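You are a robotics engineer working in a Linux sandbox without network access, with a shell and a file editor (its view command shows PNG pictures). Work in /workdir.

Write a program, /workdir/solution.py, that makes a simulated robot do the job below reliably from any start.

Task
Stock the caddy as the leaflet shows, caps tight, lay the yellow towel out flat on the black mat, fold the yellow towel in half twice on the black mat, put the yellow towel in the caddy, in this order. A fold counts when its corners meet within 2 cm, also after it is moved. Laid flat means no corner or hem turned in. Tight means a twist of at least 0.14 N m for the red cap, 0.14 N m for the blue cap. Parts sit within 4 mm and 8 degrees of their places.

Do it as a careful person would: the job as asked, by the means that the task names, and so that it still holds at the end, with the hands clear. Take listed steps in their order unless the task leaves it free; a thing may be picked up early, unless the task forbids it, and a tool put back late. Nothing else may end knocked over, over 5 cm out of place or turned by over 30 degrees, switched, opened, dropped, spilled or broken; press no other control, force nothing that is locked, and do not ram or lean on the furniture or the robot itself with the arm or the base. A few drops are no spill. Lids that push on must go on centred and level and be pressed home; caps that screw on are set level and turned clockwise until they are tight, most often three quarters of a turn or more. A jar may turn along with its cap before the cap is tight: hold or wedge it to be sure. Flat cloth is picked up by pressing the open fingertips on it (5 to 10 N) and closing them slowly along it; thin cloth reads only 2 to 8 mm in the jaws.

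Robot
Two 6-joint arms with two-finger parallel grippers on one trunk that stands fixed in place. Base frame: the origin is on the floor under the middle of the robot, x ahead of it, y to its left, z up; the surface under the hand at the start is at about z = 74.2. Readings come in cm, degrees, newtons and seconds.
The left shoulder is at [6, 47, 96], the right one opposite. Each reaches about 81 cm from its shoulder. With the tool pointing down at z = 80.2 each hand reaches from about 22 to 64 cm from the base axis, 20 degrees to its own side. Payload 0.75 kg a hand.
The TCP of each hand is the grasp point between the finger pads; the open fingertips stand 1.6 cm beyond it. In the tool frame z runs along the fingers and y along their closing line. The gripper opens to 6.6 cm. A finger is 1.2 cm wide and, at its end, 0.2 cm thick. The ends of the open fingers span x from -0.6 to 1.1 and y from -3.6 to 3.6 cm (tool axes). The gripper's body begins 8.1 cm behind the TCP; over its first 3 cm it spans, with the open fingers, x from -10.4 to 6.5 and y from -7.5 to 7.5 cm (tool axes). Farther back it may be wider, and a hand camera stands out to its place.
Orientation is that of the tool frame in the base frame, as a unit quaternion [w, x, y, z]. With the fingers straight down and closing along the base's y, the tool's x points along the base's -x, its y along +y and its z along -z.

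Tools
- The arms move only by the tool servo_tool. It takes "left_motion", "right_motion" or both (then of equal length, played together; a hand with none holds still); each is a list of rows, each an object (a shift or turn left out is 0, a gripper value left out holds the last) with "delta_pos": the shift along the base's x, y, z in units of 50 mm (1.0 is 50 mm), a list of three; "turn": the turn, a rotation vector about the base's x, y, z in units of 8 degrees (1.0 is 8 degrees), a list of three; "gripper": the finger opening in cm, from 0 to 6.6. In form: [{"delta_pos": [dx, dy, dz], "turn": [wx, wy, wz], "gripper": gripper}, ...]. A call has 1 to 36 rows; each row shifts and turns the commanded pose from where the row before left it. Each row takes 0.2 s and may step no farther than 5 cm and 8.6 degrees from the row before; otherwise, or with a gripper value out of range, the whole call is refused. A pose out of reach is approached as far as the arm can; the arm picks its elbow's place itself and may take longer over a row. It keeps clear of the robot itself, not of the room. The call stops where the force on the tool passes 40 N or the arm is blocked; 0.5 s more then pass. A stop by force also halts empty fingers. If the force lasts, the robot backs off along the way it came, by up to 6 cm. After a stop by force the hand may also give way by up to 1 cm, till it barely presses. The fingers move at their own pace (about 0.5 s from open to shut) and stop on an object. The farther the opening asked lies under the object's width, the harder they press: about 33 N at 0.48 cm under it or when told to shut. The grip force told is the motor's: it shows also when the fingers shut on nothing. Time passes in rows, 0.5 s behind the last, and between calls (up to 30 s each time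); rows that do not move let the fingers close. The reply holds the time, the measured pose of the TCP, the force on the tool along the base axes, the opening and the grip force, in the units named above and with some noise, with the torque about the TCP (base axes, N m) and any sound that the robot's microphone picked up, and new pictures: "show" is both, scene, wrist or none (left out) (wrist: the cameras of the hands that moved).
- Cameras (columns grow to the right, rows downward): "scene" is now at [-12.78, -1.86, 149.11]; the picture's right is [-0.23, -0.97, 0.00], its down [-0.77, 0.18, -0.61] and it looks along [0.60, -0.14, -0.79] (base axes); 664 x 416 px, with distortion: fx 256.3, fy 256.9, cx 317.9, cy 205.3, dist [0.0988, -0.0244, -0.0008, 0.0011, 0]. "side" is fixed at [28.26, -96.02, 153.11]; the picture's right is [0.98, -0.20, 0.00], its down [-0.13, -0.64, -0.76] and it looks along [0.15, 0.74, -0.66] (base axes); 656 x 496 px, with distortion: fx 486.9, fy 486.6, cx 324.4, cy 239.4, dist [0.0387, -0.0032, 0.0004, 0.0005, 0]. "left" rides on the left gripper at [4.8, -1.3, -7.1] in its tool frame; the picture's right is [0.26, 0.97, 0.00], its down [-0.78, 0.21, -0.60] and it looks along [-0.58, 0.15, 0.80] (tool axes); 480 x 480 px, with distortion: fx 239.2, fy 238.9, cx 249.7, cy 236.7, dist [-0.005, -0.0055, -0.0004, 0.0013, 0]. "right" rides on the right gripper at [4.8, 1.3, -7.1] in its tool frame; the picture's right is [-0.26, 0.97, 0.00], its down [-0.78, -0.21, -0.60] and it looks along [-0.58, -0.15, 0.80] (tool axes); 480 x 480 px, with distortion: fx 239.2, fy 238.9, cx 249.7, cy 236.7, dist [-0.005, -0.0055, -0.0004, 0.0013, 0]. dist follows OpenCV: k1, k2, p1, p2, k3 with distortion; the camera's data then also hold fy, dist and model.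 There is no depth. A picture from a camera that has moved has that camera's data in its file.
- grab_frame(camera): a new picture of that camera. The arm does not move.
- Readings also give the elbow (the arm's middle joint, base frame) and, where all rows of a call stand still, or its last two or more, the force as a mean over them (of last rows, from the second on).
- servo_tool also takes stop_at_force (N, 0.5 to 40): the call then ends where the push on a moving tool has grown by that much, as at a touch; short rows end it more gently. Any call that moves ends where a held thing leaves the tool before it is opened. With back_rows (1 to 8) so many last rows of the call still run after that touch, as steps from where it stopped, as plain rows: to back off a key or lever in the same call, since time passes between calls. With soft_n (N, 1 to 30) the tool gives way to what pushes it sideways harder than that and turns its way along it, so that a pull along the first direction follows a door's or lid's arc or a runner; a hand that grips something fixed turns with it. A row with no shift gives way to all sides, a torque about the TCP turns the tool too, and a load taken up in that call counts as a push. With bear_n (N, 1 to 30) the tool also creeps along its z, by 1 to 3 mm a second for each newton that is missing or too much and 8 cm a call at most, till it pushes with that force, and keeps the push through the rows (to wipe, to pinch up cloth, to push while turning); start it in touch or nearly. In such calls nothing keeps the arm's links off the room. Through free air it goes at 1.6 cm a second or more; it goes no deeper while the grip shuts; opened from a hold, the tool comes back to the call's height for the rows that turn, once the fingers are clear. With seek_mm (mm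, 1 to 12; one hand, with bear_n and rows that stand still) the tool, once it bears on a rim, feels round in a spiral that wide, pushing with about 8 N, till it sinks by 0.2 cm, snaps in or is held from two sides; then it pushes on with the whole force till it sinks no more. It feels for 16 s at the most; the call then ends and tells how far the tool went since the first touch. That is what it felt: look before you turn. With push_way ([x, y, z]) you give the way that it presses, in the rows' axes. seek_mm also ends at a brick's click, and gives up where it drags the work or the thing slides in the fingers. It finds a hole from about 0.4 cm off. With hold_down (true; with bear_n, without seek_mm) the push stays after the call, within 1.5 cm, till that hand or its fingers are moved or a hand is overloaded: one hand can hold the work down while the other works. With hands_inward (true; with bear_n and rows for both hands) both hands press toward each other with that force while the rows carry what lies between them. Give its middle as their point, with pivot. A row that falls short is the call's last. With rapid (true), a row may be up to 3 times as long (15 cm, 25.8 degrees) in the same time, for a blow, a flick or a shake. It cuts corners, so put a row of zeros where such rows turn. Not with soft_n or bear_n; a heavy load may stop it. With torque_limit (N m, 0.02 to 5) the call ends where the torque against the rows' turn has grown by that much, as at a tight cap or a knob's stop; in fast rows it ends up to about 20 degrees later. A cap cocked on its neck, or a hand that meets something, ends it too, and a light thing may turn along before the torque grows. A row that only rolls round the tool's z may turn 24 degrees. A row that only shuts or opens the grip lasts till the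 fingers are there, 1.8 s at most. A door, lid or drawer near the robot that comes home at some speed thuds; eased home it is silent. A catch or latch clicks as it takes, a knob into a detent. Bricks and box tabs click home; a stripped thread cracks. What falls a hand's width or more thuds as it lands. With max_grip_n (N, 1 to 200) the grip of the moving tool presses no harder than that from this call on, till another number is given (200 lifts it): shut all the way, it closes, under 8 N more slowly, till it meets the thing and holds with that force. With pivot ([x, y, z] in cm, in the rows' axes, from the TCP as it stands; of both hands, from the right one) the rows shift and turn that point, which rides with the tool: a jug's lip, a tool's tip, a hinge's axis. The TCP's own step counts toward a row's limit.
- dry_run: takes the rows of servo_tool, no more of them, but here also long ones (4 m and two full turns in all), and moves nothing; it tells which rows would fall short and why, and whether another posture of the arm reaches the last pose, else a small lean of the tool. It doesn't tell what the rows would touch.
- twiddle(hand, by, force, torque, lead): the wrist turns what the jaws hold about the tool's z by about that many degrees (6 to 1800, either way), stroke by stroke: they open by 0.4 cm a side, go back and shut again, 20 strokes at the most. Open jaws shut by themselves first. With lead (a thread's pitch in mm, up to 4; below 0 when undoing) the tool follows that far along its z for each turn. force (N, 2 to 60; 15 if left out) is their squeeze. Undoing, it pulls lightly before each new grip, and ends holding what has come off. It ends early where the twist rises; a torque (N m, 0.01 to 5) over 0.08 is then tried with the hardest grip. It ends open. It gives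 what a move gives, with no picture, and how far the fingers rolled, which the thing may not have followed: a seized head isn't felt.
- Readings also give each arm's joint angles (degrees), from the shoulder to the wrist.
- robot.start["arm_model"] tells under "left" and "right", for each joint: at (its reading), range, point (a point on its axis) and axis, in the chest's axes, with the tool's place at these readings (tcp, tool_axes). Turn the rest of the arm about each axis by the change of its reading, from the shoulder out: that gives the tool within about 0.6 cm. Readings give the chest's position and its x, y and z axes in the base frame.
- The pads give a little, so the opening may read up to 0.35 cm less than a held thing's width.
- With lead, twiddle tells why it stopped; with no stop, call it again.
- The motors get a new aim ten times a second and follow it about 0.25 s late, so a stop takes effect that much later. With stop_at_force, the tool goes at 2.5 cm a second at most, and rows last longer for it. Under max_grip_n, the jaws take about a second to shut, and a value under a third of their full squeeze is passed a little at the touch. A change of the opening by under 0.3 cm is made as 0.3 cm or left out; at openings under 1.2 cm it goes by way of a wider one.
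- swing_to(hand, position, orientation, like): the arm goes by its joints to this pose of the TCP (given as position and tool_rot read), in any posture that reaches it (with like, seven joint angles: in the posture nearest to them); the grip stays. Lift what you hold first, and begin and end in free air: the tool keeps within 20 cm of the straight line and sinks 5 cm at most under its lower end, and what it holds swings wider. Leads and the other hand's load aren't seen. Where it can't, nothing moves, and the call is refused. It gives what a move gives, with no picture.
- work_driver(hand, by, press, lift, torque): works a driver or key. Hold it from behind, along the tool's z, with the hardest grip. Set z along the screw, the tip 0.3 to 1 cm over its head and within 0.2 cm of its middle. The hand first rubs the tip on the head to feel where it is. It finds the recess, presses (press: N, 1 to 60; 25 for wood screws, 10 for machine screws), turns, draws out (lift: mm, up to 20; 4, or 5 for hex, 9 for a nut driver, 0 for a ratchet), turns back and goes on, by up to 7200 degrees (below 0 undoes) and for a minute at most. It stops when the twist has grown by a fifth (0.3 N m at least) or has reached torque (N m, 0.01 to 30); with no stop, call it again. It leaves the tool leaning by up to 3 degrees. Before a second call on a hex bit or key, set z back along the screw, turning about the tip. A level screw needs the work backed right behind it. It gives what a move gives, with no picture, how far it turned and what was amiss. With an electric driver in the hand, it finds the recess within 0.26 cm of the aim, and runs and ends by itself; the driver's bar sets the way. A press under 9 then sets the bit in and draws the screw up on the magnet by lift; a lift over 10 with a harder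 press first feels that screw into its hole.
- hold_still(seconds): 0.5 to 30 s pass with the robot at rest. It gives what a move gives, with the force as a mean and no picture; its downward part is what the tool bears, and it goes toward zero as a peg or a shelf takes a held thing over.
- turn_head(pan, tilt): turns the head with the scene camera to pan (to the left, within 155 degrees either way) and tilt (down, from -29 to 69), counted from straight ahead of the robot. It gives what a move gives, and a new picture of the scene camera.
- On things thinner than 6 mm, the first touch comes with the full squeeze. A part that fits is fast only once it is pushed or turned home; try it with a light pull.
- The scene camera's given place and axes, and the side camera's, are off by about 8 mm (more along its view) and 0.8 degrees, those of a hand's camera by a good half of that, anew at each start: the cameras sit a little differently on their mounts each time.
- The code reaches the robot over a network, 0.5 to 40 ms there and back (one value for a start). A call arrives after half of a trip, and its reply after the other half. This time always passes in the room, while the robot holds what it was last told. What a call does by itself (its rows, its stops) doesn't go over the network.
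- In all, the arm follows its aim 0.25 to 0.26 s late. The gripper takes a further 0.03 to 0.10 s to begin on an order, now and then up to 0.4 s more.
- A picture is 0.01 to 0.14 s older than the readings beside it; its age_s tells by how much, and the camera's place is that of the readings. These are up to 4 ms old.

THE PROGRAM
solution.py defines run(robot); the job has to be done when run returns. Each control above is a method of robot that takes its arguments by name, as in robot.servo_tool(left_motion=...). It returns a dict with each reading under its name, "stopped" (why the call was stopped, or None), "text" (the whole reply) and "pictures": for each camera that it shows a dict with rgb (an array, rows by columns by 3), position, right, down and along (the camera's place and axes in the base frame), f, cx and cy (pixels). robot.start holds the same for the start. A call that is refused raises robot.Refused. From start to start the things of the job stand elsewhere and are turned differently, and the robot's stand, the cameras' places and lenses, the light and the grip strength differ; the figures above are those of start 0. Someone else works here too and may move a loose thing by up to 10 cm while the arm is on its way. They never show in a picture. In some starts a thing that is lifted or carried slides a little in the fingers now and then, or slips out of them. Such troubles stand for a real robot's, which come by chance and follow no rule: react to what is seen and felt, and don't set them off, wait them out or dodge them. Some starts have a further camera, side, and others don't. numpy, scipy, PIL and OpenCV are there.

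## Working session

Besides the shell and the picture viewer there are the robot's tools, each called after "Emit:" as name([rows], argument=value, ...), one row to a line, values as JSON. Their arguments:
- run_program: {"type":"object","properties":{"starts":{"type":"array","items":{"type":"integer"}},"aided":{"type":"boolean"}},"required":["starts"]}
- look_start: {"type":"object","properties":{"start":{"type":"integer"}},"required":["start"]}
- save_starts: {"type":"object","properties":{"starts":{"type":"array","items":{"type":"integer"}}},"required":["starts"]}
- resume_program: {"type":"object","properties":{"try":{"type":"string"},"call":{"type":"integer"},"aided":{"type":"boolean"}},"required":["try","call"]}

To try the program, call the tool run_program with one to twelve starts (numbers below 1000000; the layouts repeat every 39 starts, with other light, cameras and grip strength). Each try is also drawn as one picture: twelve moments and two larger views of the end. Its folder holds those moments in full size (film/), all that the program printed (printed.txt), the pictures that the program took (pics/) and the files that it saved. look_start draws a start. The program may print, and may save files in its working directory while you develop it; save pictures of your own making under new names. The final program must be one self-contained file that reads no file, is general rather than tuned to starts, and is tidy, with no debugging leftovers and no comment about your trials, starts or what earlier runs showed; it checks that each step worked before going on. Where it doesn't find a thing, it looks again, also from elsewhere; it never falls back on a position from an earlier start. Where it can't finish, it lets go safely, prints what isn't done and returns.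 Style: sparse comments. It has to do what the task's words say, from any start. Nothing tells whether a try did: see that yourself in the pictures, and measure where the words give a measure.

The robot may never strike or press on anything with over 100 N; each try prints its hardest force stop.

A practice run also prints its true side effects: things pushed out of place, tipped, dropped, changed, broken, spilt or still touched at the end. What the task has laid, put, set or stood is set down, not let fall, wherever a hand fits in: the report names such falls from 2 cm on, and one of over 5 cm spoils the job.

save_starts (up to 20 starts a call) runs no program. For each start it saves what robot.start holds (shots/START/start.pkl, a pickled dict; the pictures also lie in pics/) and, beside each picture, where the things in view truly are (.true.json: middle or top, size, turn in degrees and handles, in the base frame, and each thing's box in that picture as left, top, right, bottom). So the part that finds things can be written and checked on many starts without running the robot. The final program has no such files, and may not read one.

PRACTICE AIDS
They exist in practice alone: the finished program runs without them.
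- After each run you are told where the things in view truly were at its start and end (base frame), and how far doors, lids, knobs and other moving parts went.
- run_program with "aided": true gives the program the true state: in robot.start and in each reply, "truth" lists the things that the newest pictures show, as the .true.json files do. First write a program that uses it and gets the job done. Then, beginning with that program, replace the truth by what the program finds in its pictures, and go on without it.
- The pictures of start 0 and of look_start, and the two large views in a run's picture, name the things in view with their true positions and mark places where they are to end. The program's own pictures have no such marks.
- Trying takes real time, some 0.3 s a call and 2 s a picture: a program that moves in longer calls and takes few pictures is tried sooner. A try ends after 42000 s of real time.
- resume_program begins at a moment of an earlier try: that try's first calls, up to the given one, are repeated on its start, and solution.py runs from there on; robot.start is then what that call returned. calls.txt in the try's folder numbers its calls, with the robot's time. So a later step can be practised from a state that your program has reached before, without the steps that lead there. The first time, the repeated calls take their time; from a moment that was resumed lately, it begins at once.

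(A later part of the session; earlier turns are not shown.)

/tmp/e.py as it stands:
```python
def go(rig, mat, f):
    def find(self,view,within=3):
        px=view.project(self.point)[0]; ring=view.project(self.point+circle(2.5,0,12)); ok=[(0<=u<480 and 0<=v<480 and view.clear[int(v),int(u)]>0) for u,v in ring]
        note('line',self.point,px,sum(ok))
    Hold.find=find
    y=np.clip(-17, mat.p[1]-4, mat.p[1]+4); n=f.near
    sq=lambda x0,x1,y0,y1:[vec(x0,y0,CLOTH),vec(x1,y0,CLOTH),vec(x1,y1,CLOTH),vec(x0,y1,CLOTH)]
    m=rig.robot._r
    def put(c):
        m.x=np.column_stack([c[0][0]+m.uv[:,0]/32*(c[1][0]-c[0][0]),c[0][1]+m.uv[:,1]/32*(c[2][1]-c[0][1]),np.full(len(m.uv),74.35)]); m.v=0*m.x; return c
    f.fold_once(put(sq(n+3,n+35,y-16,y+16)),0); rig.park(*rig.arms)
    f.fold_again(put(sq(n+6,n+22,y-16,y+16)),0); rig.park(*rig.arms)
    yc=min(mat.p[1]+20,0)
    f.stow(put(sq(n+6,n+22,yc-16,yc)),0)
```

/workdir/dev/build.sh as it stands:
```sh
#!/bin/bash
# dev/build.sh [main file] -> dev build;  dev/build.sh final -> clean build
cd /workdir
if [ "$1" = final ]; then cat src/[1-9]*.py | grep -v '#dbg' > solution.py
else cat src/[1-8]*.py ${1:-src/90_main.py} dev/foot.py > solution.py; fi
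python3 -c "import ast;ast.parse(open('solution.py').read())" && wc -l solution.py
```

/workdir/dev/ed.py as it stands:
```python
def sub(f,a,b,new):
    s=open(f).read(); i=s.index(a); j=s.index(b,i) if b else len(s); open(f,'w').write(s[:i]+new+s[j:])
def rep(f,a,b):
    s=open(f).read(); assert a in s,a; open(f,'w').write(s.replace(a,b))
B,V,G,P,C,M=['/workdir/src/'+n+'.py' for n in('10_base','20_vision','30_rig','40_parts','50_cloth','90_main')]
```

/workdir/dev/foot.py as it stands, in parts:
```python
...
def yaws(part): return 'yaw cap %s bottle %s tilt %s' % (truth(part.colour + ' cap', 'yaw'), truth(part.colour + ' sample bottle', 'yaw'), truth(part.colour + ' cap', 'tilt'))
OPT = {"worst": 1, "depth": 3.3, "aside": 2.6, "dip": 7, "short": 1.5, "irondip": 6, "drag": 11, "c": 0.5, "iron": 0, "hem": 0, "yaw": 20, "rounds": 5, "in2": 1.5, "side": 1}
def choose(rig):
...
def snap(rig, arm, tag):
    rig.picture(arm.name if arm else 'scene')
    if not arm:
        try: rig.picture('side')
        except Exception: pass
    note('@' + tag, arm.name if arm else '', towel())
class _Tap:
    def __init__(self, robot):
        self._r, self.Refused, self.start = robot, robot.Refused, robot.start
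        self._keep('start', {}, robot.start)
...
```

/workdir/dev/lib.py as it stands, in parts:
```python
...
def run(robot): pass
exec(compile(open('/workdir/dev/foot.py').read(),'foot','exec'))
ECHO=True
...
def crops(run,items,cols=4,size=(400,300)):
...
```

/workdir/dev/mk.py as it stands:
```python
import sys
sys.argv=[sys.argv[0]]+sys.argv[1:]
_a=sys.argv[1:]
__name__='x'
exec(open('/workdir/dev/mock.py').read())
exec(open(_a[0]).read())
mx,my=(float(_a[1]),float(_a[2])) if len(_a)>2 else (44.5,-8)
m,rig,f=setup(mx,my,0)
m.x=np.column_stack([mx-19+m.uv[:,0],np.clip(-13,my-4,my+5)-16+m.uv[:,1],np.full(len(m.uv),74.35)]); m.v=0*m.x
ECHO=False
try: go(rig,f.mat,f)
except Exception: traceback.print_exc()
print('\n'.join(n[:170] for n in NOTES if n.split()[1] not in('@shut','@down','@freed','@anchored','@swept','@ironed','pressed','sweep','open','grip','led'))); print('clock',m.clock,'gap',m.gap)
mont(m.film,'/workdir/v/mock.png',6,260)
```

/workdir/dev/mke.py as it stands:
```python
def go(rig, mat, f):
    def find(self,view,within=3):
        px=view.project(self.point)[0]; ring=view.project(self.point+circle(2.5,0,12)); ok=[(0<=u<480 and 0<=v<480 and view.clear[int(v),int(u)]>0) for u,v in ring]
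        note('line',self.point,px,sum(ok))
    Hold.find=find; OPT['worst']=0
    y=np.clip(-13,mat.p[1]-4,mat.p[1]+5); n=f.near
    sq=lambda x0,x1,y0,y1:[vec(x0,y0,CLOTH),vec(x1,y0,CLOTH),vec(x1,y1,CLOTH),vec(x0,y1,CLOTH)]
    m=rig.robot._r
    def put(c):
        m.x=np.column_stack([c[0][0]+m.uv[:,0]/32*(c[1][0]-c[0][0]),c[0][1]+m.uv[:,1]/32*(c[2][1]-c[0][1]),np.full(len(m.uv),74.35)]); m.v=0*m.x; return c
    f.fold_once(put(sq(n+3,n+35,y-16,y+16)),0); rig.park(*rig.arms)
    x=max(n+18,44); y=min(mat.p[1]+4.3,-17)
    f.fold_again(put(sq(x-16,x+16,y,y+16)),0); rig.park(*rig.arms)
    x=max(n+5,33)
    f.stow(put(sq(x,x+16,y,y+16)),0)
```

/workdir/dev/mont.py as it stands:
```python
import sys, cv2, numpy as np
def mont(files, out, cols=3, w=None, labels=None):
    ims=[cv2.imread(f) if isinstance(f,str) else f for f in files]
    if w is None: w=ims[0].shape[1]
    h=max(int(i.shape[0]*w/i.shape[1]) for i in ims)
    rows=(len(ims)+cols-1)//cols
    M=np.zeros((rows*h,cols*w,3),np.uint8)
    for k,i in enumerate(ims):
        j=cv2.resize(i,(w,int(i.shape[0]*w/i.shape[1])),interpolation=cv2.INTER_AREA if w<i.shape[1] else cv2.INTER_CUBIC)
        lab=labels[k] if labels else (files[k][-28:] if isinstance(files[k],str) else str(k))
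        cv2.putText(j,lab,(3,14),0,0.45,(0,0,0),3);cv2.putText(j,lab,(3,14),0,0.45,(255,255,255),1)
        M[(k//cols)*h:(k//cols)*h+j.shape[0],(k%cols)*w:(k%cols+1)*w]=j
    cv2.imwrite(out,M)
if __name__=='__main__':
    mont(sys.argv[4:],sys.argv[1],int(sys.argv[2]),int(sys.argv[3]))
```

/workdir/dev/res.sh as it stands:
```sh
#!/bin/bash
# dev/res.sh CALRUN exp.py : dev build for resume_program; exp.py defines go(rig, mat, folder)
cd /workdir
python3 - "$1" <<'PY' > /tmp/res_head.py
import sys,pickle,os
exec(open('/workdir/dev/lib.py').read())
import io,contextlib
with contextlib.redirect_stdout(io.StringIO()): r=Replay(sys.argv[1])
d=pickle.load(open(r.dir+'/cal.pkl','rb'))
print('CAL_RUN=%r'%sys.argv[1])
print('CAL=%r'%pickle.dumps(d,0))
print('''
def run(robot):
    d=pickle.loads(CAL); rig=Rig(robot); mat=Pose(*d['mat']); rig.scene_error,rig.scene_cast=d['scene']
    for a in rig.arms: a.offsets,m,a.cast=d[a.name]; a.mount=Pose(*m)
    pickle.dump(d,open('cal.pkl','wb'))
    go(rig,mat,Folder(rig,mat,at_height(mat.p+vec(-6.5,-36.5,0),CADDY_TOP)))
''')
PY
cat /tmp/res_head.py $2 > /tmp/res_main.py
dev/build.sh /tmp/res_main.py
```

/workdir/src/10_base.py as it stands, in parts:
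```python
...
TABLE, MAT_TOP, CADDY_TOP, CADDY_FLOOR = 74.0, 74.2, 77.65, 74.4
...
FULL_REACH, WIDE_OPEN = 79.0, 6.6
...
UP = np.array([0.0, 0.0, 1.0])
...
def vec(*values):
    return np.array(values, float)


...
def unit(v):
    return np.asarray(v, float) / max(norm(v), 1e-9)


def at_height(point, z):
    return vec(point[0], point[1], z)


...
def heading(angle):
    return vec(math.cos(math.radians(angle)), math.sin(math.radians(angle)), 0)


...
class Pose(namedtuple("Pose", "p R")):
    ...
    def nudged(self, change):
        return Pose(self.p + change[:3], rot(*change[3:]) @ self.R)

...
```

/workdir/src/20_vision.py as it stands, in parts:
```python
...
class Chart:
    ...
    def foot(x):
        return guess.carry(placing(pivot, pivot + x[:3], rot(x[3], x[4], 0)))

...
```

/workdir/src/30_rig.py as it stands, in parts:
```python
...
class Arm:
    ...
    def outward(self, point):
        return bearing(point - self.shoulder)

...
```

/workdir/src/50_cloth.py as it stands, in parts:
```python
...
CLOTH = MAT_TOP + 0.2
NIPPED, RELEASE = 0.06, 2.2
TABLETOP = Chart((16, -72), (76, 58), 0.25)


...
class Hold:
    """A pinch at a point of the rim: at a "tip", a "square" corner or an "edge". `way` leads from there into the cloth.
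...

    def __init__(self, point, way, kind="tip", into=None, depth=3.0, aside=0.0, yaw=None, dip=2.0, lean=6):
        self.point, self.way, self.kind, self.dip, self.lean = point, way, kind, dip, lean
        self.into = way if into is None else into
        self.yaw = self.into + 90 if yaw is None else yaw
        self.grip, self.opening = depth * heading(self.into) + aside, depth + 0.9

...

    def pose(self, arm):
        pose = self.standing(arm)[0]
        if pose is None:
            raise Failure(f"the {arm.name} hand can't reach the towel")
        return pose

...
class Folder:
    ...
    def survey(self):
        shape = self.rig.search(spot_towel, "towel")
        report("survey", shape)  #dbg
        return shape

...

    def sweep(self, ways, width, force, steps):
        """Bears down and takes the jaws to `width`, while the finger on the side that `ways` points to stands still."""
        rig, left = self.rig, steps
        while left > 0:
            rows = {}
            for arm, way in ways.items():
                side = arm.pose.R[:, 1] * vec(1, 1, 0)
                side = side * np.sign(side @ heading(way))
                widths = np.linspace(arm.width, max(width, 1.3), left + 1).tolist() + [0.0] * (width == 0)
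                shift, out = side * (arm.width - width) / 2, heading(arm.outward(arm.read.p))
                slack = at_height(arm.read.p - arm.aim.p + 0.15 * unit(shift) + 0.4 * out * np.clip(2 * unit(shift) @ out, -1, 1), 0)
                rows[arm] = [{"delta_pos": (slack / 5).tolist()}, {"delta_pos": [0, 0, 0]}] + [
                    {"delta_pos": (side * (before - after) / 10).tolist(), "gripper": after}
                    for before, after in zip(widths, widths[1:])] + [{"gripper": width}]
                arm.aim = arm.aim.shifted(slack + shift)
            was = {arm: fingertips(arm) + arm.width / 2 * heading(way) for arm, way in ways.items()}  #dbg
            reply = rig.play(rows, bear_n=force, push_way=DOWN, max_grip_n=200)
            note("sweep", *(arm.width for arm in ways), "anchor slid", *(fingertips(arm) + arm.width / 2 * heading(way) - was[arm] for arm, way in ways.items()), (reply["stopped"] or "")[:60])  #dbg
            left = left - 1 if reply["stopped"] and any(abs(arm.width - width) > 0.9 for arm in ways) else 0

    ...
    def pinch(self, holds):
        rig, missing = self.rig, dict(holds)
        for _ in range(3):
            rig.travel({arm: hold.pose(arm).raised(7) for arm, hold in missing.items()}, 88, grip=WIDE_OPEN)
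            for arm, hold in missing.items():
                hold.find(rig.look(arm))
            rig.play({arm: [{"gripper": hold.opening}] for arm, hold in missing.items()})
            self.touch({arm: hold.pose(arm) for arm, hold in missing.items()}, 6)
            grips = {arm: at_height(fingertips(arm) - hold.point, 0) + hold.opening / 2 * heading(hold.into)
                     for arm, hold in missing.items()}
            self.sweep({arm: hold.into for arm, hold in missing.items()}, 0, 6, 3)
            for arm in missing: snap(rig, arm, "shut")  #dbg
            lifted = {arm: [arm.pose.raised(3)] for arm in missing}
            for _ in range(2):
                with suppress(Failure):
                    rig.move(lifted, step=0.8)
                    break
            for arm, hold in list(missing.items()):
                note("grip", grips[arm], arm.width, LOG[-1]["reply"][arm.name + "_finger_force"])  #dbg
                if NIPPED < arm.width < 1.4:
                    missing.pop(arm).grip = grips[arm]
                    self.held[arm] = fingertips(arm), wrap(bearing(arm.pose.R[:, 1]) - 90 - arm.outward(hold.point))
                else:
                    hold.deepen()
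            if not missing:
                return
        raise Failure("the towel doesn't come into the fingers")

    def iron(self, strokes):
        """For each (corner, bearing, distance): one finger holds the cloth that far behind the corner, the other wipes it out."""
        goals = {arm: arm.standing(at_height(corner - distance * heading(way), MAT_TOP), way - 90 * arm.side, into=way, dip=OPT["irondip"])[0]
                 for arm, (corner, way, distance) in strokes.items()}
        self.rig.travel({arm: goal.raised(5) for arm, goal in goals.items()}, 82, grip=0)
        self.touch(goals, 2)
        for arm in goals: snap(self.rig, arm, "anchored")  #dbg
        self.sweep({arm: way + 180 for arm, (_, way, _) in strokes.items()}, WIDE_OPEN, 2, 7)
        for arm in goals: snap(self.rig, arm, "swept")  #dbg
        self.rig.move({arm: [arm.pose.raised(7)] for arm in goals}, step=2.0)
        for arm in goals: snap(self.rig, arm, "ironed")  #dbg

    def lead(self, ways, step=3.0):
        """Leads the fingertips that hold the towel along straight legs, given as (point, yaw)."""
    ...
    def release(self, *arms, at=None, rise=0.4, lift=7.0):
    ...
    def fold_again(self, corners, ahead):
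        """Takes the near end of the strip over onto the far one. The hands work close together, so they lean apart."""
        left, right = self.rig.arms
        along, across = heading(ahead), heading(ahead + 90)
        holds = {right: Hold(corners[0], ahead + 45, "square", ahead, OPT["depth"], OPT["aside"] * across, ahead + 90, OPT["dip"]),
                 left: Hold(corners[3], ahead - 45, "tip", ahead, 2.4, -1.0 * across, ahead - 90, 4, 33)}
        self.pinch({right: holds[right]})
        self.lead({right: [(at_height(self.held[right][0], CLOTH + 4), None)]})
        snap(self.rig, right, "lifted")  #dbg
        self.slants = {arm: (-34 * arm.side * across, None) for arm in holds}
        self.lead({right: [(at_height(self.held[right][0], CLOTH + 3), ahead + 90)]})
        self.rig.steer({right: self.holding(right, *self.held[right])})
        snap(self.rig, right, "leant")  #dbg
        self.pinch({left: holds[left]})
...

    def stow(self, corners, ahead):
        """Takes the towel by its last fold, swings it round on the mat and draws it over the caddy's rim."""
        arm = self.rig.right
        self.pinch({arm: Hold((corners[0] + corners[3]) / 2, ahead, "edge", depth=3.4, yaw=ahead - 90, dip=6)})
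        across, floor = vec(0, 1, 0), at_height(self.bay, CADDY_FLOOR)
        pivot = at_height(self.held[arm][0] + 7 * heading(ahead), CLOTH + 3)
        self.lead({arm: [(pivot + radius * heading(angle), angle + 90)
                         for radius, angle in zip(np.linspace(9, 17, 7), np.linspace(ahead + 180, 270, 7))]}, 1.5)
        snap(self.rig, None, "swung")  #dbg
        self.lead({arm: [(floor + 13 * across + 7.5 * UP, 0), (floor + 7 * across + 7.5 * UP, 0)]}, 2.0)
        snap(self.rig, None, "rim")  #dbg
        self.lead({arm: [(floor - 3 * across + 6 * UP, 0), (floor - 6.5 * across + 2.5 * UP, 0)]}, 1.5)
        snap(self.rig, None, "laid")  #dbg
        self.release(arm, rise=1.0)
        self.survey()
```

View /workdir/v/a.png

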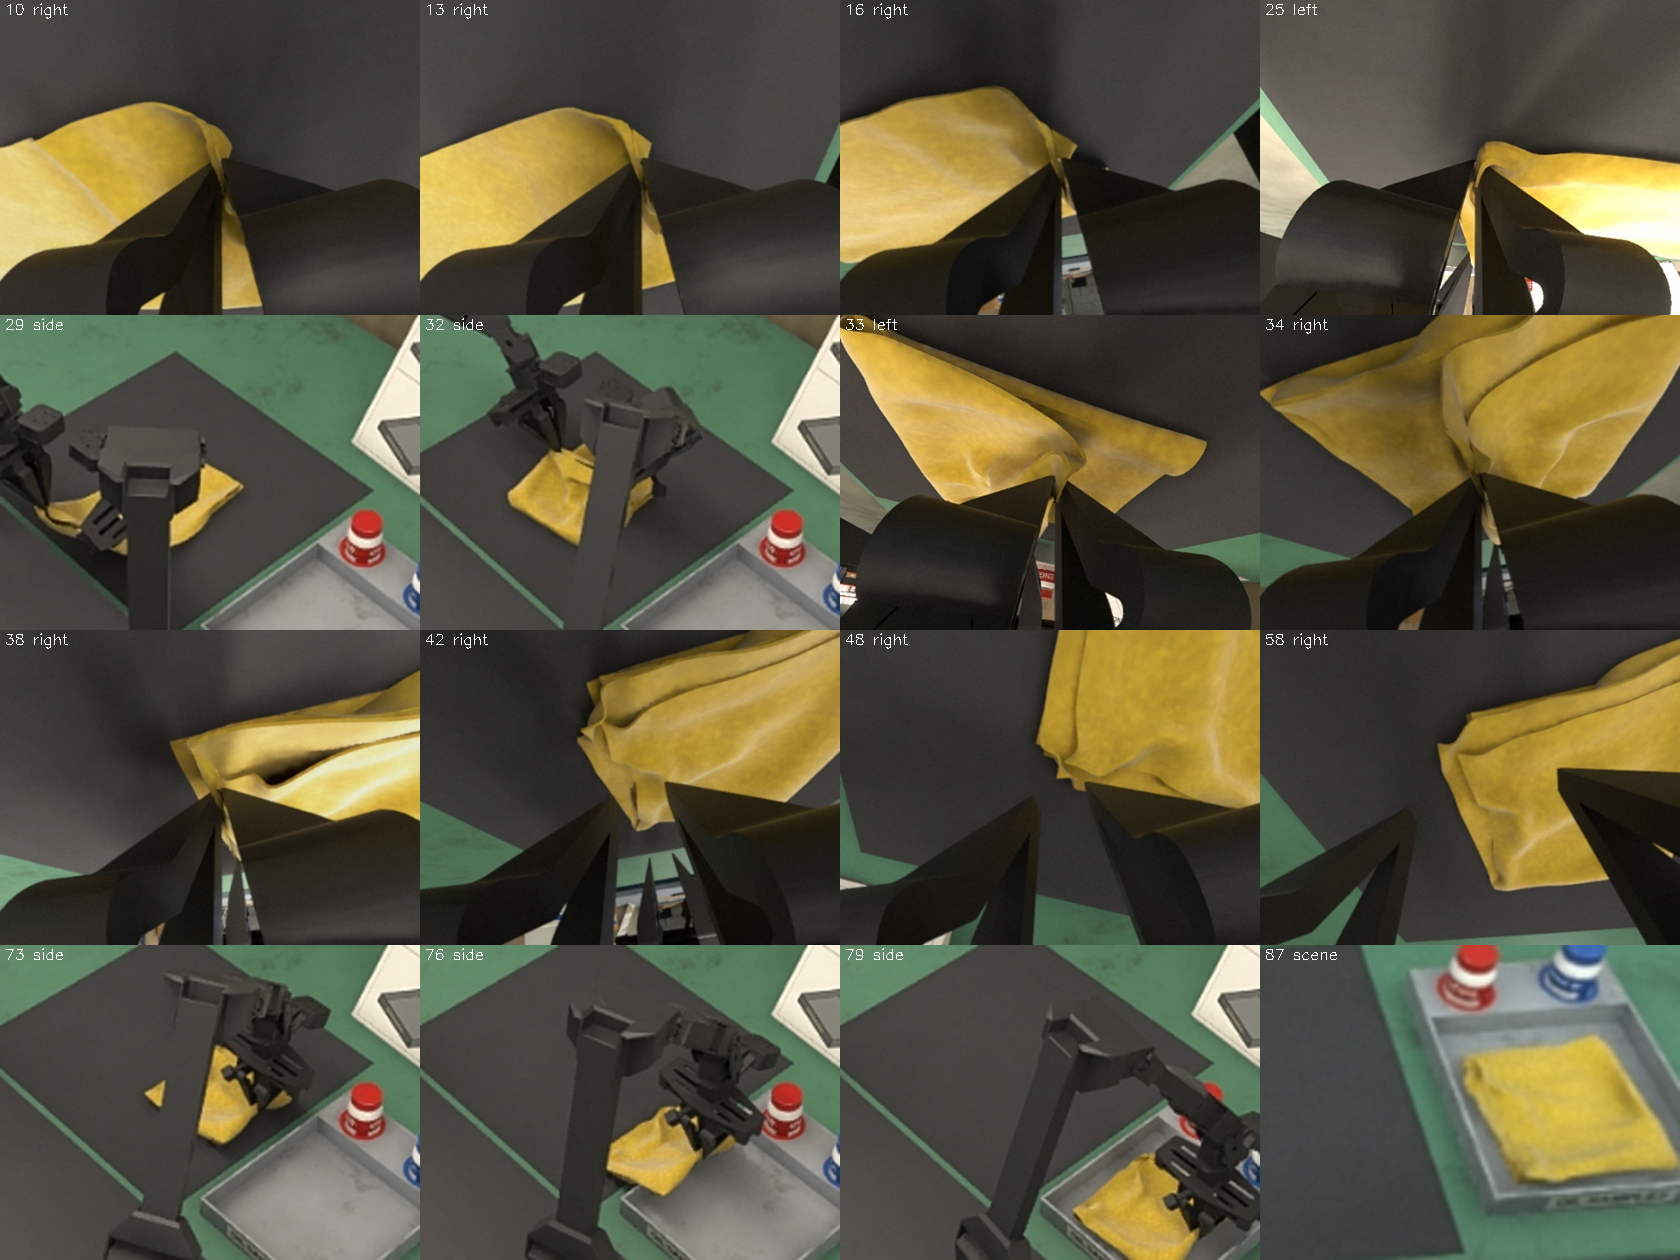

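```bash
cd /workdir
cat > dev/e12.py <<'E'
def go(rig, mat, f):
    arm = rig.right
    corners, ahead = f.survey().corners()
    across, floor = vec(0, 1, 0), at_height(f.bay, CADDY_FLOOR)
    if MODE == 1:
        f.pinch({arm: Hold(0.38 * corners[0] + 0.62 * corners[1], ahead + 90, "edge", depth=4.0, yaw=ahead, dip=7)})
        f.slants = {arm: (vec(12, 0, 0), None)}
        floor = floor + vec(1.5, 0, 0)
        f.lead({arm: [(at_height(f.held[arm][0], CLOTH + 4), 0)]}, 2.0)
        snap(rig, arm, "lifted")
        f.lead({arm: [(floor + 17 * across + 6.5 * UP, 0)]}, 2.0)
        snap(rig, None, "before")
        f.lead({arm: [(floor + 12 * across + 7 * UP, 0), (floor + 7 * across + 7 * UP, 0)]}, 2.0)
        snap(rig, None, "rim")
        f.lead({arm: [(floor - 2 * across + 6 * UP, 0), (floor - 5.5 * across + 2.5 * UP, 0)]}, 1.5)
    else:
        f.pinch({arm: Hold((corners[0] + corners[3]) / 2, ahead, "edge", depth=3.4, yaw=ahead - 90, dip=6)})
        L = 14.5
        start = f.held[arm][0]
        f.lead({arm: [(at_height(start + vec(0, 0, 0), CLOTH + 10), None), (at_height(start + vec(5, -3, 0), CLOTH + L + 6), None),
                      (floor + 8.5 * across + (L + 6) * UP, 0), (floor + 8.5 * across + (L + 2) * UP, 0)]}, 2.0)
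        snap(rig, None, "hang")
        f.lead({arm: [(floor + by * across + h * UP, 0) for by, h in ((8, L), (4, L - 2), (-1, L - 5), (-5, 5), (-6.5, 2.5))]}, 1.5)
    snap(rig, None, "laid")
    f.release(arm, rise=1.0)
    f.survey()
E
(echo "MODE=1"; cat dev/e12.py) > /tmp/e.py; dev/res.sh 010_start10 /tmp/e.py
```

```text
1454 solution.py
```

Emit:
resume_program(try="027_start10", call=443, aided=true)

```text
start 10: the program ran to its end; ended at 615 s after 30 calls; force stops 0; side effects: none; picture: runs/028_start10/film.png
truly, at the start (base frame, cm): red sample bottle middle [35.8, 30.6, 78.3], turned -122.0 degrees; blue sample bottle middle [26.2, 40.3, 78.3], turned 93.0 degrees; red cap middle [39.5, 40.9, 74.8], turned 38.0 degrees; blue cap middle [34.9, 22.8, 74.8], turned 152.0 degrees; yellow towel middle [56.1, 29.8, 76.0], its own corners [[50.7, 27.7, 74.1], [54.9, 18.0, 74.1], [56.7, 20.4, 75.0], [50.5, 41.0, 74.1]], 20% lying open; black mat top [44.5, -8.0, 74.2], turned -90.0 degrees; caddy top [38.0, -44.5, 74.4], turned -90.0 degrees
truly, at the end (base frame, cm): red sample bottle middle [52.7, -38.7, 78.7], turned 128.0 degrees; blue sample bottle middle [52.7, -50.3, 78.7], turned -71.0 degrees; red cap middle [52.7, -38.7, 82.8], turned -138.0 degrees; blue cap middle [52.7, -50.3, 82.9], turned 39.0 degrees; yellow towel middle [38.4, -42.9, 75.3], its own corners [[44.0, -52.1, 75.7], [45.3, -51.8, 76.2], [43.1, -53.0, 74.5], [48.1, -33.8, 75.9]], 25% lying open; black mat top [44.5, -8.0, 74.2], turned -90.0 degrees; caddy top [38.1, -44.5, 74.4], turned -90.0 degrees; caddy middle [41.6, -44.5, 75.8], turned -90.0 degrees
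```

```bash
cd /workdir; cut -c1-170 runs/028_start10/notes.txt; (echo "MODE=2"; cat dev/e12.py) > /tmp/e.py; dev/res.sh 010_start10 /tmp/e.py
```

```text
1 @survey 290.50 open 0.26 top 76.7 own [[51.2,-15.3,75.1],[52.1,-15.4,75.7],[50.7,-16.1,74.5],[51.4,-16.6,74.4]]
3 find [47.40 -18.00 74.40] [0.04 -0.33 0.00] -1.80 183.63
8 pressed [-0.05 -0.01 -0.56] [47.26 -16.44 74.76]
9 sweep 0.52 anchor slid [0.82 -0.40 -0.02] 
10 @shut right open 0.24 top 77.0 own [[50.8,-15.2,76.2],[52.2,-14.7,76.5],[49.9,-16.3,74.8],[50.6,-15.8,74.3]]
11 grip [-0.44 3.99 0.00] 0.33 31.10
12 led [46.80 -15.34 76.53] 0.33
13 @lifted right open 0.24 top 79.1 own [[50.0,-15.1,78.4],[51.4,-14.4,78.4],[49.7,-16.2,77.1],[51.1,-16.3,74.5]]
14 led [39.52 -27.79 79.98] 0.33
16 @before  open 0.23 top 82.6 own [[42.9,-27.8,81.9],[44.5,-27.5,81.7],[42.4,-28.9,80.7],[51.4,-16.3,74.6]]
17 led [39.58 -37.80 80.66] 0.33
19 @rim  open 0.24 top 83.3 own [[43.1,-37.7,82.6],[44.6,-37.3,82.5],[42.6,-38.8,81.3],[49.0,-23.1,74.6]]
20 led [39.78 -50.07 76.95] 0.33
22 @laid  open 0.23 top 79.9 own [[43.3,-49.9,78.9],[44.8,-49.3,78.8],[43.0,-51.0,77.5],[48.1,-33.7,75.8]]
25 @down right open 0.23 top 79.8 own [[43.8,-50.5,77.6],[45.2,-49.7,77.5],[43.4,-51.5,76.2],[48.1,-33.8,75.9]]
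26 open [0.46 -0.18 0.39]
28 @freed right open 0.25 top 79.8 own [[44.0,-52.1,75.7],[45.3,-51.8,76.2],[43.1,-53.0,74.5],[48.1,-33.8,75.9]]
30 @survey 244.38 open 0.25 top 79.8 own [[44.0,-52.1,75.7],[45.3,-51.8,76.2],[43.1,-53.0,74.5],[48.1,-33.8,75.9]]
1454 solution.py
```

Emit:
resume_program(try="027_start10", call=443, aided=true)

```text
start 10: the program ran to its end; ended at 612 s after 25 calls; force stops 0; side effects: none; picture: runs/029_start10/film.png
truly, at the start (base frame, cm): red sample bottle middle [35.8, 30.6, 78.3], turned -122.0 degrees; blue sample bottle middle [26.2, 40.3, 78.3], turned 93.0 degrees; red cap middle [39.5, 40.9, 74.8], turned 38.0 degrees; blue cap middle [34.9, 22.8, 74.8], turned 152.0 degrees; yellow towel middle [56.1, 29.8, 76.0], its own corners [[50.7, 27.7, 74.1], [54.9, 18.0, 74.1], [56.7, 20.4, 75.0], [50.5, 41.0, 74.1]], 20% lying open; black mat top [44.5, -8.0, 74.2], turned -90.0 degrees; caddy top [38.0, -44.5, 74.4], turned -90.0 degrees
truly, at the end (base frame, cm): red sample bottle middle [52.7, -38.7, 78.7], turned 128.0 degrees; blue sample bottle middle [52.7, -50.3, 78.7], turned -71.0 degrees; red cap middle [52.7, -38.7, 82.8], turned -138.0 degrees; blue cap middle [52.7, -50.3, 82.9], turned 39.0 degrees; yellow towel middle [38.3, -40.1, 76.1], its own corners [[45.3, -39.4, 74.9], [46.0, -28.9, 74.3], [32.2, -25.3, 74.3], [43.0, -38.5, 74.9]], 35% lying open; black mat top [44.5, -8.0, 74.2], turned -90.0 degrees; caddy top [38.1, -44.5, 74.4], turned -90.0 degrees; caddy middle [41.6, -44.5, 75.8], turned -90.0 degrees
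```

```bash
cd /workdir; cut -c1-170 runs/029_start10/notes.txt
```

```text
1 @survey 290.69 open 0.26 top 76.7 own [[51.2,-15.3,75.1],[52.1,-15.4,75.7],[50.7,-16.1,74.5],[51.4,-16.6,74.4]]
3 find [35.71 -11.99 74.40] [-0.91 -0.11 0.00] -4.54 182.32
8 pressed [0.00 -0.10 -0.43] [36.95 -11.73 74.63]
9 sweep 0.81 anchor slid [-0.25 0.82 0.01] 
10 @shut right open 0.24 top 77.0 own [[50.8,-15.6,75.1],[51.9,-15.5,75.7],[50.6,-16.2,74.5],[51.4,-16.6,74.4]]
11 grip [3.37 0.52 0.00] 0.81 16.50
12 led [38.36 -36.28 90.74] 0.22
14 @hang  open 0.23 top 92.6 own [[43.4,-33.5,78.3],[43.8,-20.9,74.4],[31.4,-19.5,74.3],[43.1,-38.8,75.7]]
15 led [38.33 -51.06 76.85] 0.22
17 @laid  open 0.33 top 79.5 own [[45.3,-39.4,74.9],[46.0,-28.4,74.4],[32.6,-24.7,74.3],[43.0,-38.5,75.0]]
20 @down right open 0.34 top 79.1 own [[45.3,-39.5,74.9],[45.9,-28.4,75.1],[32.2,-25.3,74.3],[43.0,-38.5,74.9]]
21 open [0.24 -0.09 0.13]
23 @freed right open 0.35 top 79.2 own [[45.3,-39.4,74.9],[46.0,-28.9,74.3],[32.2,-25.3,74.3],[43.0,-38.5,74.9]]
25 @survey 389.12 open 0.35 top 79.2 own [[45.3,-39.4,74.9],[46.0,-28.9,74.3],[32.2,-25.3,74.3],[43.0,-38.5,74.9]]
```

```bash
cd /workdir
cat > dev/e13.py <<'E'
def go(rig, mat, f):
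    arm = rig.right
    corners, ahead = f.survey().corners()
    across, floor = vec(0, 1, 0), at_height(f.bay, CADDY_FLOOR)
    f.pinch({arm: Hold((corners[0] + corners[3]) / 2, ahead, "edge", depth=4.9, yaw=ahead - 90, dip=6)})
    if MODE == 4:
        pivot = at_height(f.held[arm][0] + 5 * heading(ahead), CLOTH + 2.5)
        f.lead({arm: [(pivot + radius * heading(angle), min(angle + 90, 360))
                      for radius, angle in zip(np.linspace(7, 15, 7), np.linspace(ahead + 180, 280, 7))]}, 1.5)
        snap(rig, None, "swung")
        f.lead({arm: [(floor + 15 * across + 5.5 * UP, 0), (floor + 10 * across + 7 * UP, 0)]}, 2.0)
        snap(rig, None, "rim")
        f.lead({arm: [(floor + 4 * across + 8 * UP, 0)]}, 2.0)
        snap(rig, None, "on")
        f.lead({arm: [(floor - 1.5 * across + 8 * UP, 0)]}, 3.0)
        snap(rig, None, "off")
        f.lead({arm: [(floor - 4.5 * across + 2.5 * UP, 0)]}, 1.5)
    else:
        L = 12.5
        start = f.held[arm][0]
        f.lead({arm: [(at_height(start + vec(0, 0, 0), CLOTH + 8), None), (at_height(start + vec(3, -2, 0), CLOTH + L + 6), None)]}, 2.0)
        snap(rig, None, "up")
        f.lead({arm: [(floor + 8.5 * across + (L + 6) * UP, 0), (floor + 8.5 * across + (L + 2) * UP, 0)]}, 2.0)
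        snap(rig, None, "hang")
        f.lead({arm: [(floor + by * across + h * UP, 0) for by, h in ((8, L), (4, L - 2), (-1, L - 5), (-4, 5), (-5, 2.5))]}, 1.5)
    snap(rig, None, "laid")
    f.release(arm, rise=1.0)
    f.survey()
E
(echo "MODE=4"; cat dev/e13.py) > /tmp/e.py; dev/res.sh 010_start10 /tmp/e.py
```

```text
1456 solution.py
```

Emit:
resume_program(try="027_start10", call=443, aided=true)

```text
start 10: the program ran to its end; ended at 618 s after 34 calls; force stops 0; side effects: none; picture: runs/030_start10/film.png
truly, at the start (base frame, cm): red sample bottle middle [35.8, 30.6, 78.3], turned -122.0 degrees; blue sample bottle middle [26.2, 40.3, 78.3], turned 93.0 degrees; red cap middle [39.5, 40.9, 74.8], turned 38.0 degrees; blue cap middle [34.9, 22.8, 74.8], turned 152.0 degrees; yellow towel middle [56.1, 29.8, 76.0], its own corners [[50.7, 27.7, 74.1], [54.9, 18.0, 74.1], [56.7, 20.4, 75.0], [50.5, 41.0, 74.1]], 20% lying open; black mat top [44.5, -8.0, 74.2], turned -90.0 degrees; caddy top [38.0, -44.5, 74.4], turned -90.0 degrees
truly, at the end (base frame, cm): red sample bottle middle [52.7, -38.7, 78.7], turned 128.0 degrees; blue sample bottle middle [52.7, -50.3, 78.7], turned -71.0 degrees; red cap middle [52.7, -38.7, 82.8], turned -138.0 degrees; blue cap middle [52.7, -50.3, 82.9], turned 39.0 degrees; yellow towel middle [37.7, -44.4, 75.2], its own corners [[44.0, -37.3, 75.1], [43.9, -36.2, 75.7], [46.2, -37.0, 74.5], [43.6, -35.9, 74.5]], 25% lying open; black mat top [44.5, -8.0, 74.2], turned -90.0 degrees; caddy top [38.1, -44.5, 74.4], turned -90.0 degrees; caddy middle [41.6, -44.5, 75.8], turned -90.0 degrees
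```

```bash
cd /workdir; cut -c1-170 runs/030_start10/notes.txt; (echo "MODE=3"; cat dev/e13.py) > /tmp/e.py; dev/res.sh 010_start10 /tmp/e.py
```

```text
1 @survey 290.69 open 0.26 top 76.7 own [[51.2,-15.3,75.1],[52.1,-15.4,75.7],[50.7,-16.1,74.5],[51.4,-16.6,74.4]]
3 find [35.62 -12.00 74.40] [-1.00 -0.13 0.00] -4.91 181.76
8 pressed [0.05 -0.09 -0.52] [37.56 -11.65 74.72]
9 sweep 0.33 anchor slid [-0.35 0.59 -0.07] 
10 @shut right open 0.23 top 77.4 own [[50.9,-15.5,75.0],[51.9,-15.6,75.5],[50.7,-16.1,74.5],[51.4,-16.6,74.3]]
11 grip [4.82 0.71 0.00] 0.33 27.00
12 led [46.55 -25.69 76.27] 0.33
14 @swung  open 0.23 top 79.3 own [[48.5,-12.6,75.3],[48.7,-11.5,75.4],[48.8,-12.7,74.6],[49.3,-13.2,74.3]]
15 led [38.22 -34.91 80.57] 0.33
17 @rim  open 0.2 top 83.5 own [[43.7,-24.6,75.2],[43.6,-23.4,75.7],[44.1,-24.6,74.5],[44.1,-23.7,74.4]]
18 led [38.19 -40.80 81.67] 0.33
20 @on  open 0.2 top 84.6 own [[43.5,-30.3,75.5],[43.4,-29.0,75.5],[45.3,-31.2,74.3],[43.7,-29.7,74.3]]
21 led [38.08 -46.19 81.72] 0.33
23 @off  open 0.19 top 84.7 own [[44.0,-37.4,75.1],[44.0,-36.3,75.7],[46.3,-37.3,74.5],[43.7,-35.9,74.5]]
24 led [38.28 -49.18 77.01] 0.33
26 @laid  open 0.23 top 79.9 own [[44.0,-37.4,75.1],[43.9,-36.3,75.7],[46.2,-37.2,74.5],[43.6,-35.9,74.6]]
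29 @down right open 0.24 top 78.4 own [[44.0,-37.4,75.1],[43.9,-36.2,75.7],[46.2,-37.0,74.5],[43.6,-35.9,74.5]]
30 open [0.01 -0.07 0.01]
32 @freed right open 0.25 top 78.2 own [[44.0,-37.3,75.1],[43.9,-36.2,75.7],[46.2,-37.0,74.5],[43.6,-35.9,74.5]]
34 @survey 272.81 open 0.25 top 78.2 own [[44.0,-37.3,75.1],[43.9,-36.2,75.7],[46.2,-37.0,74.5],[43.6,-35.9,74.5]]
1456 solution.py
```

Emit:
resume_program(try="027_start10", call=443, aided=true)

```text
start 10: the program ran to its end; ended at 612 s after 28 calls; force stops 0; side effects: none; picture: runs/031_start10/film.png
truly, at the start (base frame, cm): red sample bottle middle [35.8, 30.6, 78.3], turned -122.0 degrees; blue sample bottle middle [26.2, 40.3, 78.3], turned 93.0 degrees; red cap middle [39.5, 40.9, 74.8], turned 38.0 degrees; blue cap middle [34.9, 22.8, 74.8], turned 152.0 degrees; yellow towel middle [56.1, 29.8, 76.0], its own corners [[50.7, 27.7, 74.1], [54.9, 18.0, 74.1], [56.7, 20.4, 75.0], [50.5, 41.0, 74.1]], 20% lying open; black mat top [44.5, -8.0, 74.2], turned -90.0 degrees; caddy top [38.0, -44.5, 74.4], turned -90.0 degrees
truly, at the end (base frame, cm): red sample bottle middle [52.7, -38.7, 78.7], turned 128.0 degrees; blue sample bottle middle [52.7, -50.3, 78.7], turned -71.0 degrees; red cap middle [52.7, -38.7, 82.8], turned -138.0 degrees; blue cap middle [52.7, -50.3, 82.9], turned 39.0 degrees; yellow towel middle [37.2, -44.9, 75.6], its own corners [[43.2, -37.2, 76.1], [42.8, -35.9, 75.9], [41.9, -37.7, 74.5], [40.1, -38.2, 74.6]], 23% lying open; black mat top [44.5, -8.0, 74.2], turned -90.0 degrees; caddy top [38.1, -44.5, 74.4], turned -90.0 degrees; caddy middle [41.6, -44.5, 75.8], turned -90.0 degrees
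```

```bash
cd /workdir; cut -c1-170 runs/031_start10/notes.txt
```

```text
1 @survey 290.69 open 0.26 top 76.7 own [[51.2,-15.3,75.1],[52.1,-15.4,75.7],[50.7,-16.1,74.5],[51.4,-16.6,74.4]]
3 find [35.62 -12.00 74.40] [-1.00 -0.13 0.00] -4.93 181.76
8 pressed [-0.06 0.02 -0.55] [37.67 -11.77 74.75]
9 sweep 0.41 anchor slid [-0.16 0.57 -0.06] 
10 @shut right open 0.22 top 77.5 own [[50.9,-15.6,75.0],[52.0,-15.6,75.5],[50.7,-16.1,74.5],[51.4,-16.6,74.3]]
11 grip [4.92 0.59 0.00] 0.33 31.10
12 led [42.40 -13.75 90.82] 0.33
14 @up  open 0.09 top 93.3 own [[43.8,-18.8,78.7],[44.7,-18.8,77.7],[42.5,-18.7,77.2],[40.4,-15.8,76.6]]
15 led [38.28 -36.21 88.96] 0.30
17 @hang  open 0.09 top 91.6 own [[42.6,-35.3,76.8],[42.3,-34.2,76.1],[42.1,-37.4,75.2],[39.8,-38.6,74.8]]
18 led [38.30 -49.68 76.91] 0.30
20 @laid  open 0.22 top 79.4 own [[43.1,-37.2,76.2],[42.8,-35.8,76.0],[42.0,-37.7,74.5],[40.1,-38.2,74.7]]
23 @down right open 0.22 top 78.0 own [[43.2,-37.4,76.2],[42.8,-36.0,76.0],[42.0,-37.7,74.5],[40.1,-38.2,74.7]]
24 open [-0.01 -0.03 -0.03]
26 @freed right open 0.23 top 78.5 own [[43.2,-37.2,76.1],[42.8,-35.9,75.9],[41.9,-37.7,74.5],[40.1,-38.2,74.6]]
28 @survey 248.25 open 0.23 top 78.5 own [[43.2,-37.2,76.1],[42.8,-35.9,75.9],[41.9,-37.7,74.5],[40.1,-38.2,74.6]]
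```

```bash
cd /workdir
python3 - <<'E'
exec(open('/workdir/dev/lib.py').read())
crops('028_start10',[3,10,13,(16,(230,200,450,365))],4,(420,315))
a=cv2.imread('/workdir/v/a.png')
crops('031_start10',[(14,(230,170,450,335)),(17,(230,200,450,365)),(20,(230,200,450,365)),(28,(340,190,480,295))],4,(420,315))
cv2.imwrite('/workdir/v/a.png',np.vstack([a,cv2.imread('/workdir/v/a.png')]))
E
```

```text
(no output)
```

View /workdir/v/a.png

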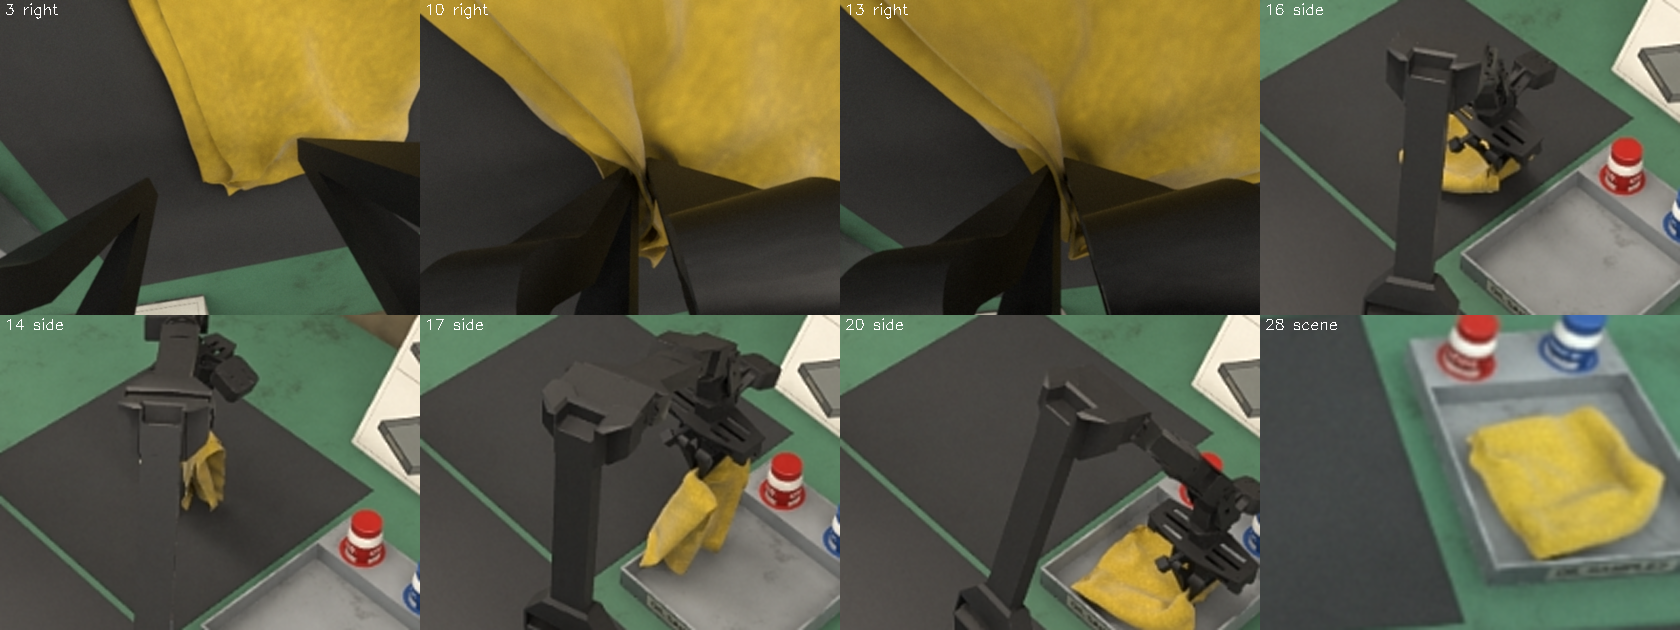

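```bash
cd /workdir; python3 - <<'E'
exec(open('/workdir/dev/ed.py').read())
sub(C,'    def __init__(self, point, way, kind="tip"','    def pose(self, arm)','''    def __init__(self, point, way, kind="tip", into=None, depth=3.0, aside=0.0, yaw=None, layers=1, lean=6):
        self.point, self.way, self.kind, self.layers, self.lean = point, way, kind, layers, lean
        self.into = way if into is None else into
        self.yaw = self.into + 90 if yaw is None else yaw
        self.grip, self.opening, self.step = depth * heading(self.into) + aside, depth + 0.9, STEPS[layers]

    def deepen(self):
        more = min(0.8, WIDE_OPEN - self.opening)
        self.grip, self.opening, self.step = self.grip + 0.8 * more * heading(self.into), self.opening + more, self.step + 0.12

    def dip(self, opening):
        """The tilt that has the outer finger on the mat while the inner one stands on the layers."""
        return min(math.degrees(self.step / opening), 14)

    def standing(self, arm):
        middle = at_height(self.point + self.grip - self.opening / 2 * heading(self.into), MAT_TOP)
        return arm.standing(middle, self.yaw, self.lean, self.into, self.dip(self.opening))

''')
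rep(C,'NIPPED, RELEASE = 0.06, 2.2\n','NIPPED, RELEASE = 0.06, 2.2\nSTEPS = {1: 0.12, 2: 0.45, 4: 0.68}\n')
sub(C,'    def sweep(self','            was = {arm','''    def sweep(self, ways, dips, width, force, steps):
        """Bears down and takes the jaws to `width`, while the finger on the side that `ways` points to stands still."""
        rig, left = self.rig, steps
        while left > 0:
            rows = {}
            for arm, way in ways.items():
                side = arm.pose.R[:, 1] * np.sign(arm.pose.R[:, 1] @ heading(way))
                roll = np.cross(side, UP) * np.clip(dips[arm] - math.degrees(side[2]), -8, 8) / steps
                side = at_height(side, 0)
                widths = np.linspace(arm.width, max(width, 1.3), left + 1).tolist() + [0.0] * (width == 0)
                shift, out = side * (arm.width - width) / 2, heading(arm.outward(arm.read.p))
                slack = at_height(arm.read.p - arm.aim.p + 0.15 * unit(shift) + 0.4 * out * np.clip(2 * unit(shift) @ out, -1, 1), 0)
                rows[arm] = [{"delta_pos": (slack / 5).tolist()}, {"delta_pos": [0, 0, 0]}] + [
                    {"delta_pos": (side * (before - after) / 10).tolist(), "turn": (roll / 8 * (after > 0)).tolist(), "gripper": after}
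                    for before, after in zip(widths, widths[1:])] + [{"gripper": width}]
                arm.aim = arm.aim.nudged(np.r_[slack + shift, left * roll])
''')
rep(C,'self.sweep({arm: hold.into for arm, hold in missing.items()}, 0, 6, 3)','self.sweep({arm: hold.into for arm, hold in missing.items()}, {arm: hold.dip(2.0) for arm, hold in missing.items()}, 0, 6, 3)')
rep(C,'in strokes.items()}, WIDE_OPEN, 2, 7)','in strokes.items()}, dict.fromkeys(goals, -OPT["irondip"]), WIDE_OPEN, 2, 7)')
rep(C,'ahead + 90, OPT["dip"])','ahead + 90, 2)'); rep(C,'ahead - 90, 4, 33)','ahead - 90, 2, 33)')
sub(C,'    def stow(self',None,'''    def stow(self, corners, ahead):
        """Carries the towel by its four corners, so that they stay together, and lays it across the bay."""
        arm = self.rig.right
        hold = Hold(corners[1], ahead + 135, "square", ahead + 90, OPT["sdepth"], -OPT["saside"] * heading(ahead), ahead, 4)
        self.pinch({arm: hold})
        start, floor, slope = self.held[arm][0], at_height(self.bay, CADDY_FLOOR), heading(-45)
        self.lead({arm: [(at_height(start + 3 * heading(ahead + 100), CLOTH + 6), ahead)]}, 1.5)
        snap(self.rig, arm, "peeled")  #dbg
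        self.slants = {arm: (vec(10, 0, 0), None)}
        self.lead({arm: [(at_height(start + vec(-4, 3, 0), CLOTH + 23), 0), (floor - 9 * slope + 24 * UP, 0), (floor - 9 * slope + 19 * UP, 0)]}, 2.0)
        snap(self.rig, None, "hang")  #dbg
        self.lead({arm: [(floor + by * slope + height * UP, 0) for by, height in ((-8, 16.5), (-3, 14.5), (2, 11), (5, 6), (5.5, 2.5))]}, 1.5)
        snap(self.rig, None, "laid")  #dbg
        self.release(arm, rise=1.2)
        self.survey()
''')
rep('/workdir/dev/foot.py','"dip": 7,','"sdepth": 5.0, "saside": 3.2,')
E
cat > dev/e14.py <<'E'
def go(rig, mat, f):
    f.stow(*f.survey().corners())
E
python3 dev/mk.py dev/mke.py 49.5 -23 2>&1 | cut -c1-150 | grep -v '@' | tail -4; dev/res.sh 010_start10 dev/e14.py
```

```text
63 line [49.50 -18.70 74.40] [78.01 91.30] 11
63 end [49.50 -18.70 74.40] [3.30 2.60 0.00] [48.00 -16.10 74.40]
76 line [49.50 -18.70 74.40] [217.97 193.59] 12
clock 112.7000000000085 gap (np.float64(2.506173240278609), array([32. ,  3.3, 92.5]), array([60.63,  2.42, 92.1 ]))
1436 solution.py
```

Emit:
resume_program(try="027_start10", call=443, aided=true)

```text
start 10: the program ran to its end; ended at 614 s after 27 calls; force stops 0; side effects: none; picture: runs/032_start10/film.png
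truly, at the start (base frame, cm): red sample bottle middle [35.8, 30.6, 78.3], turned -122.0 degrees; blue sample bottle middle [26.2, 40.3, 78.3], turned 93.0 degrees; red cap middle [39.5, 40.9, 74.8], turned 38.0 degrees; blue cap middle [34.9, 22.8, 74.8], turned 152.0 degrees; yellow towel middle [56.1, 29.8, 76.0], its own corners [[50.7, 27.7, 74.1], [54.9, 18.0, 74.1], [56.7, 20.4, 75.0], [50.5, 41.0, 74.1]], 20% lying open; black mat top [44.5, -8.0, 74.2], turned -90.0 degrees; caddy top [38.0, -44.5, 74.4], turned -90.0 degrees
truly, at the end (base frame, cm): red sample bottle middle [52.7, -38.7, 78.7], turned 128.0 degrees; blue sample bottle middle [52.7, -50.3, 78.7], turned -71.0 degrees; red cap middle [52.7, -38.7, 82.8], turned -138.0 degrees; blue cap middle [52.7, -50.3, 82.9], turned 39.0 degrees; yellow towel middle [34.8, -44.0, 76.3], its own corners [[43.9, -49.8, 76.3], [45.0, -49.5, 76.6], [42.6, -50.6, 74.5], [38.6, -41.9, 74.5]], 21% lying open; black mat top [44.5, -8.0, 74.2], turned -90.0 degrees; caddy top [38.1, -44.5, 74.4], turned -90.0 degrees; caddy middle [41.6, -44.5, 75.8], turned -90.0 degrees
```

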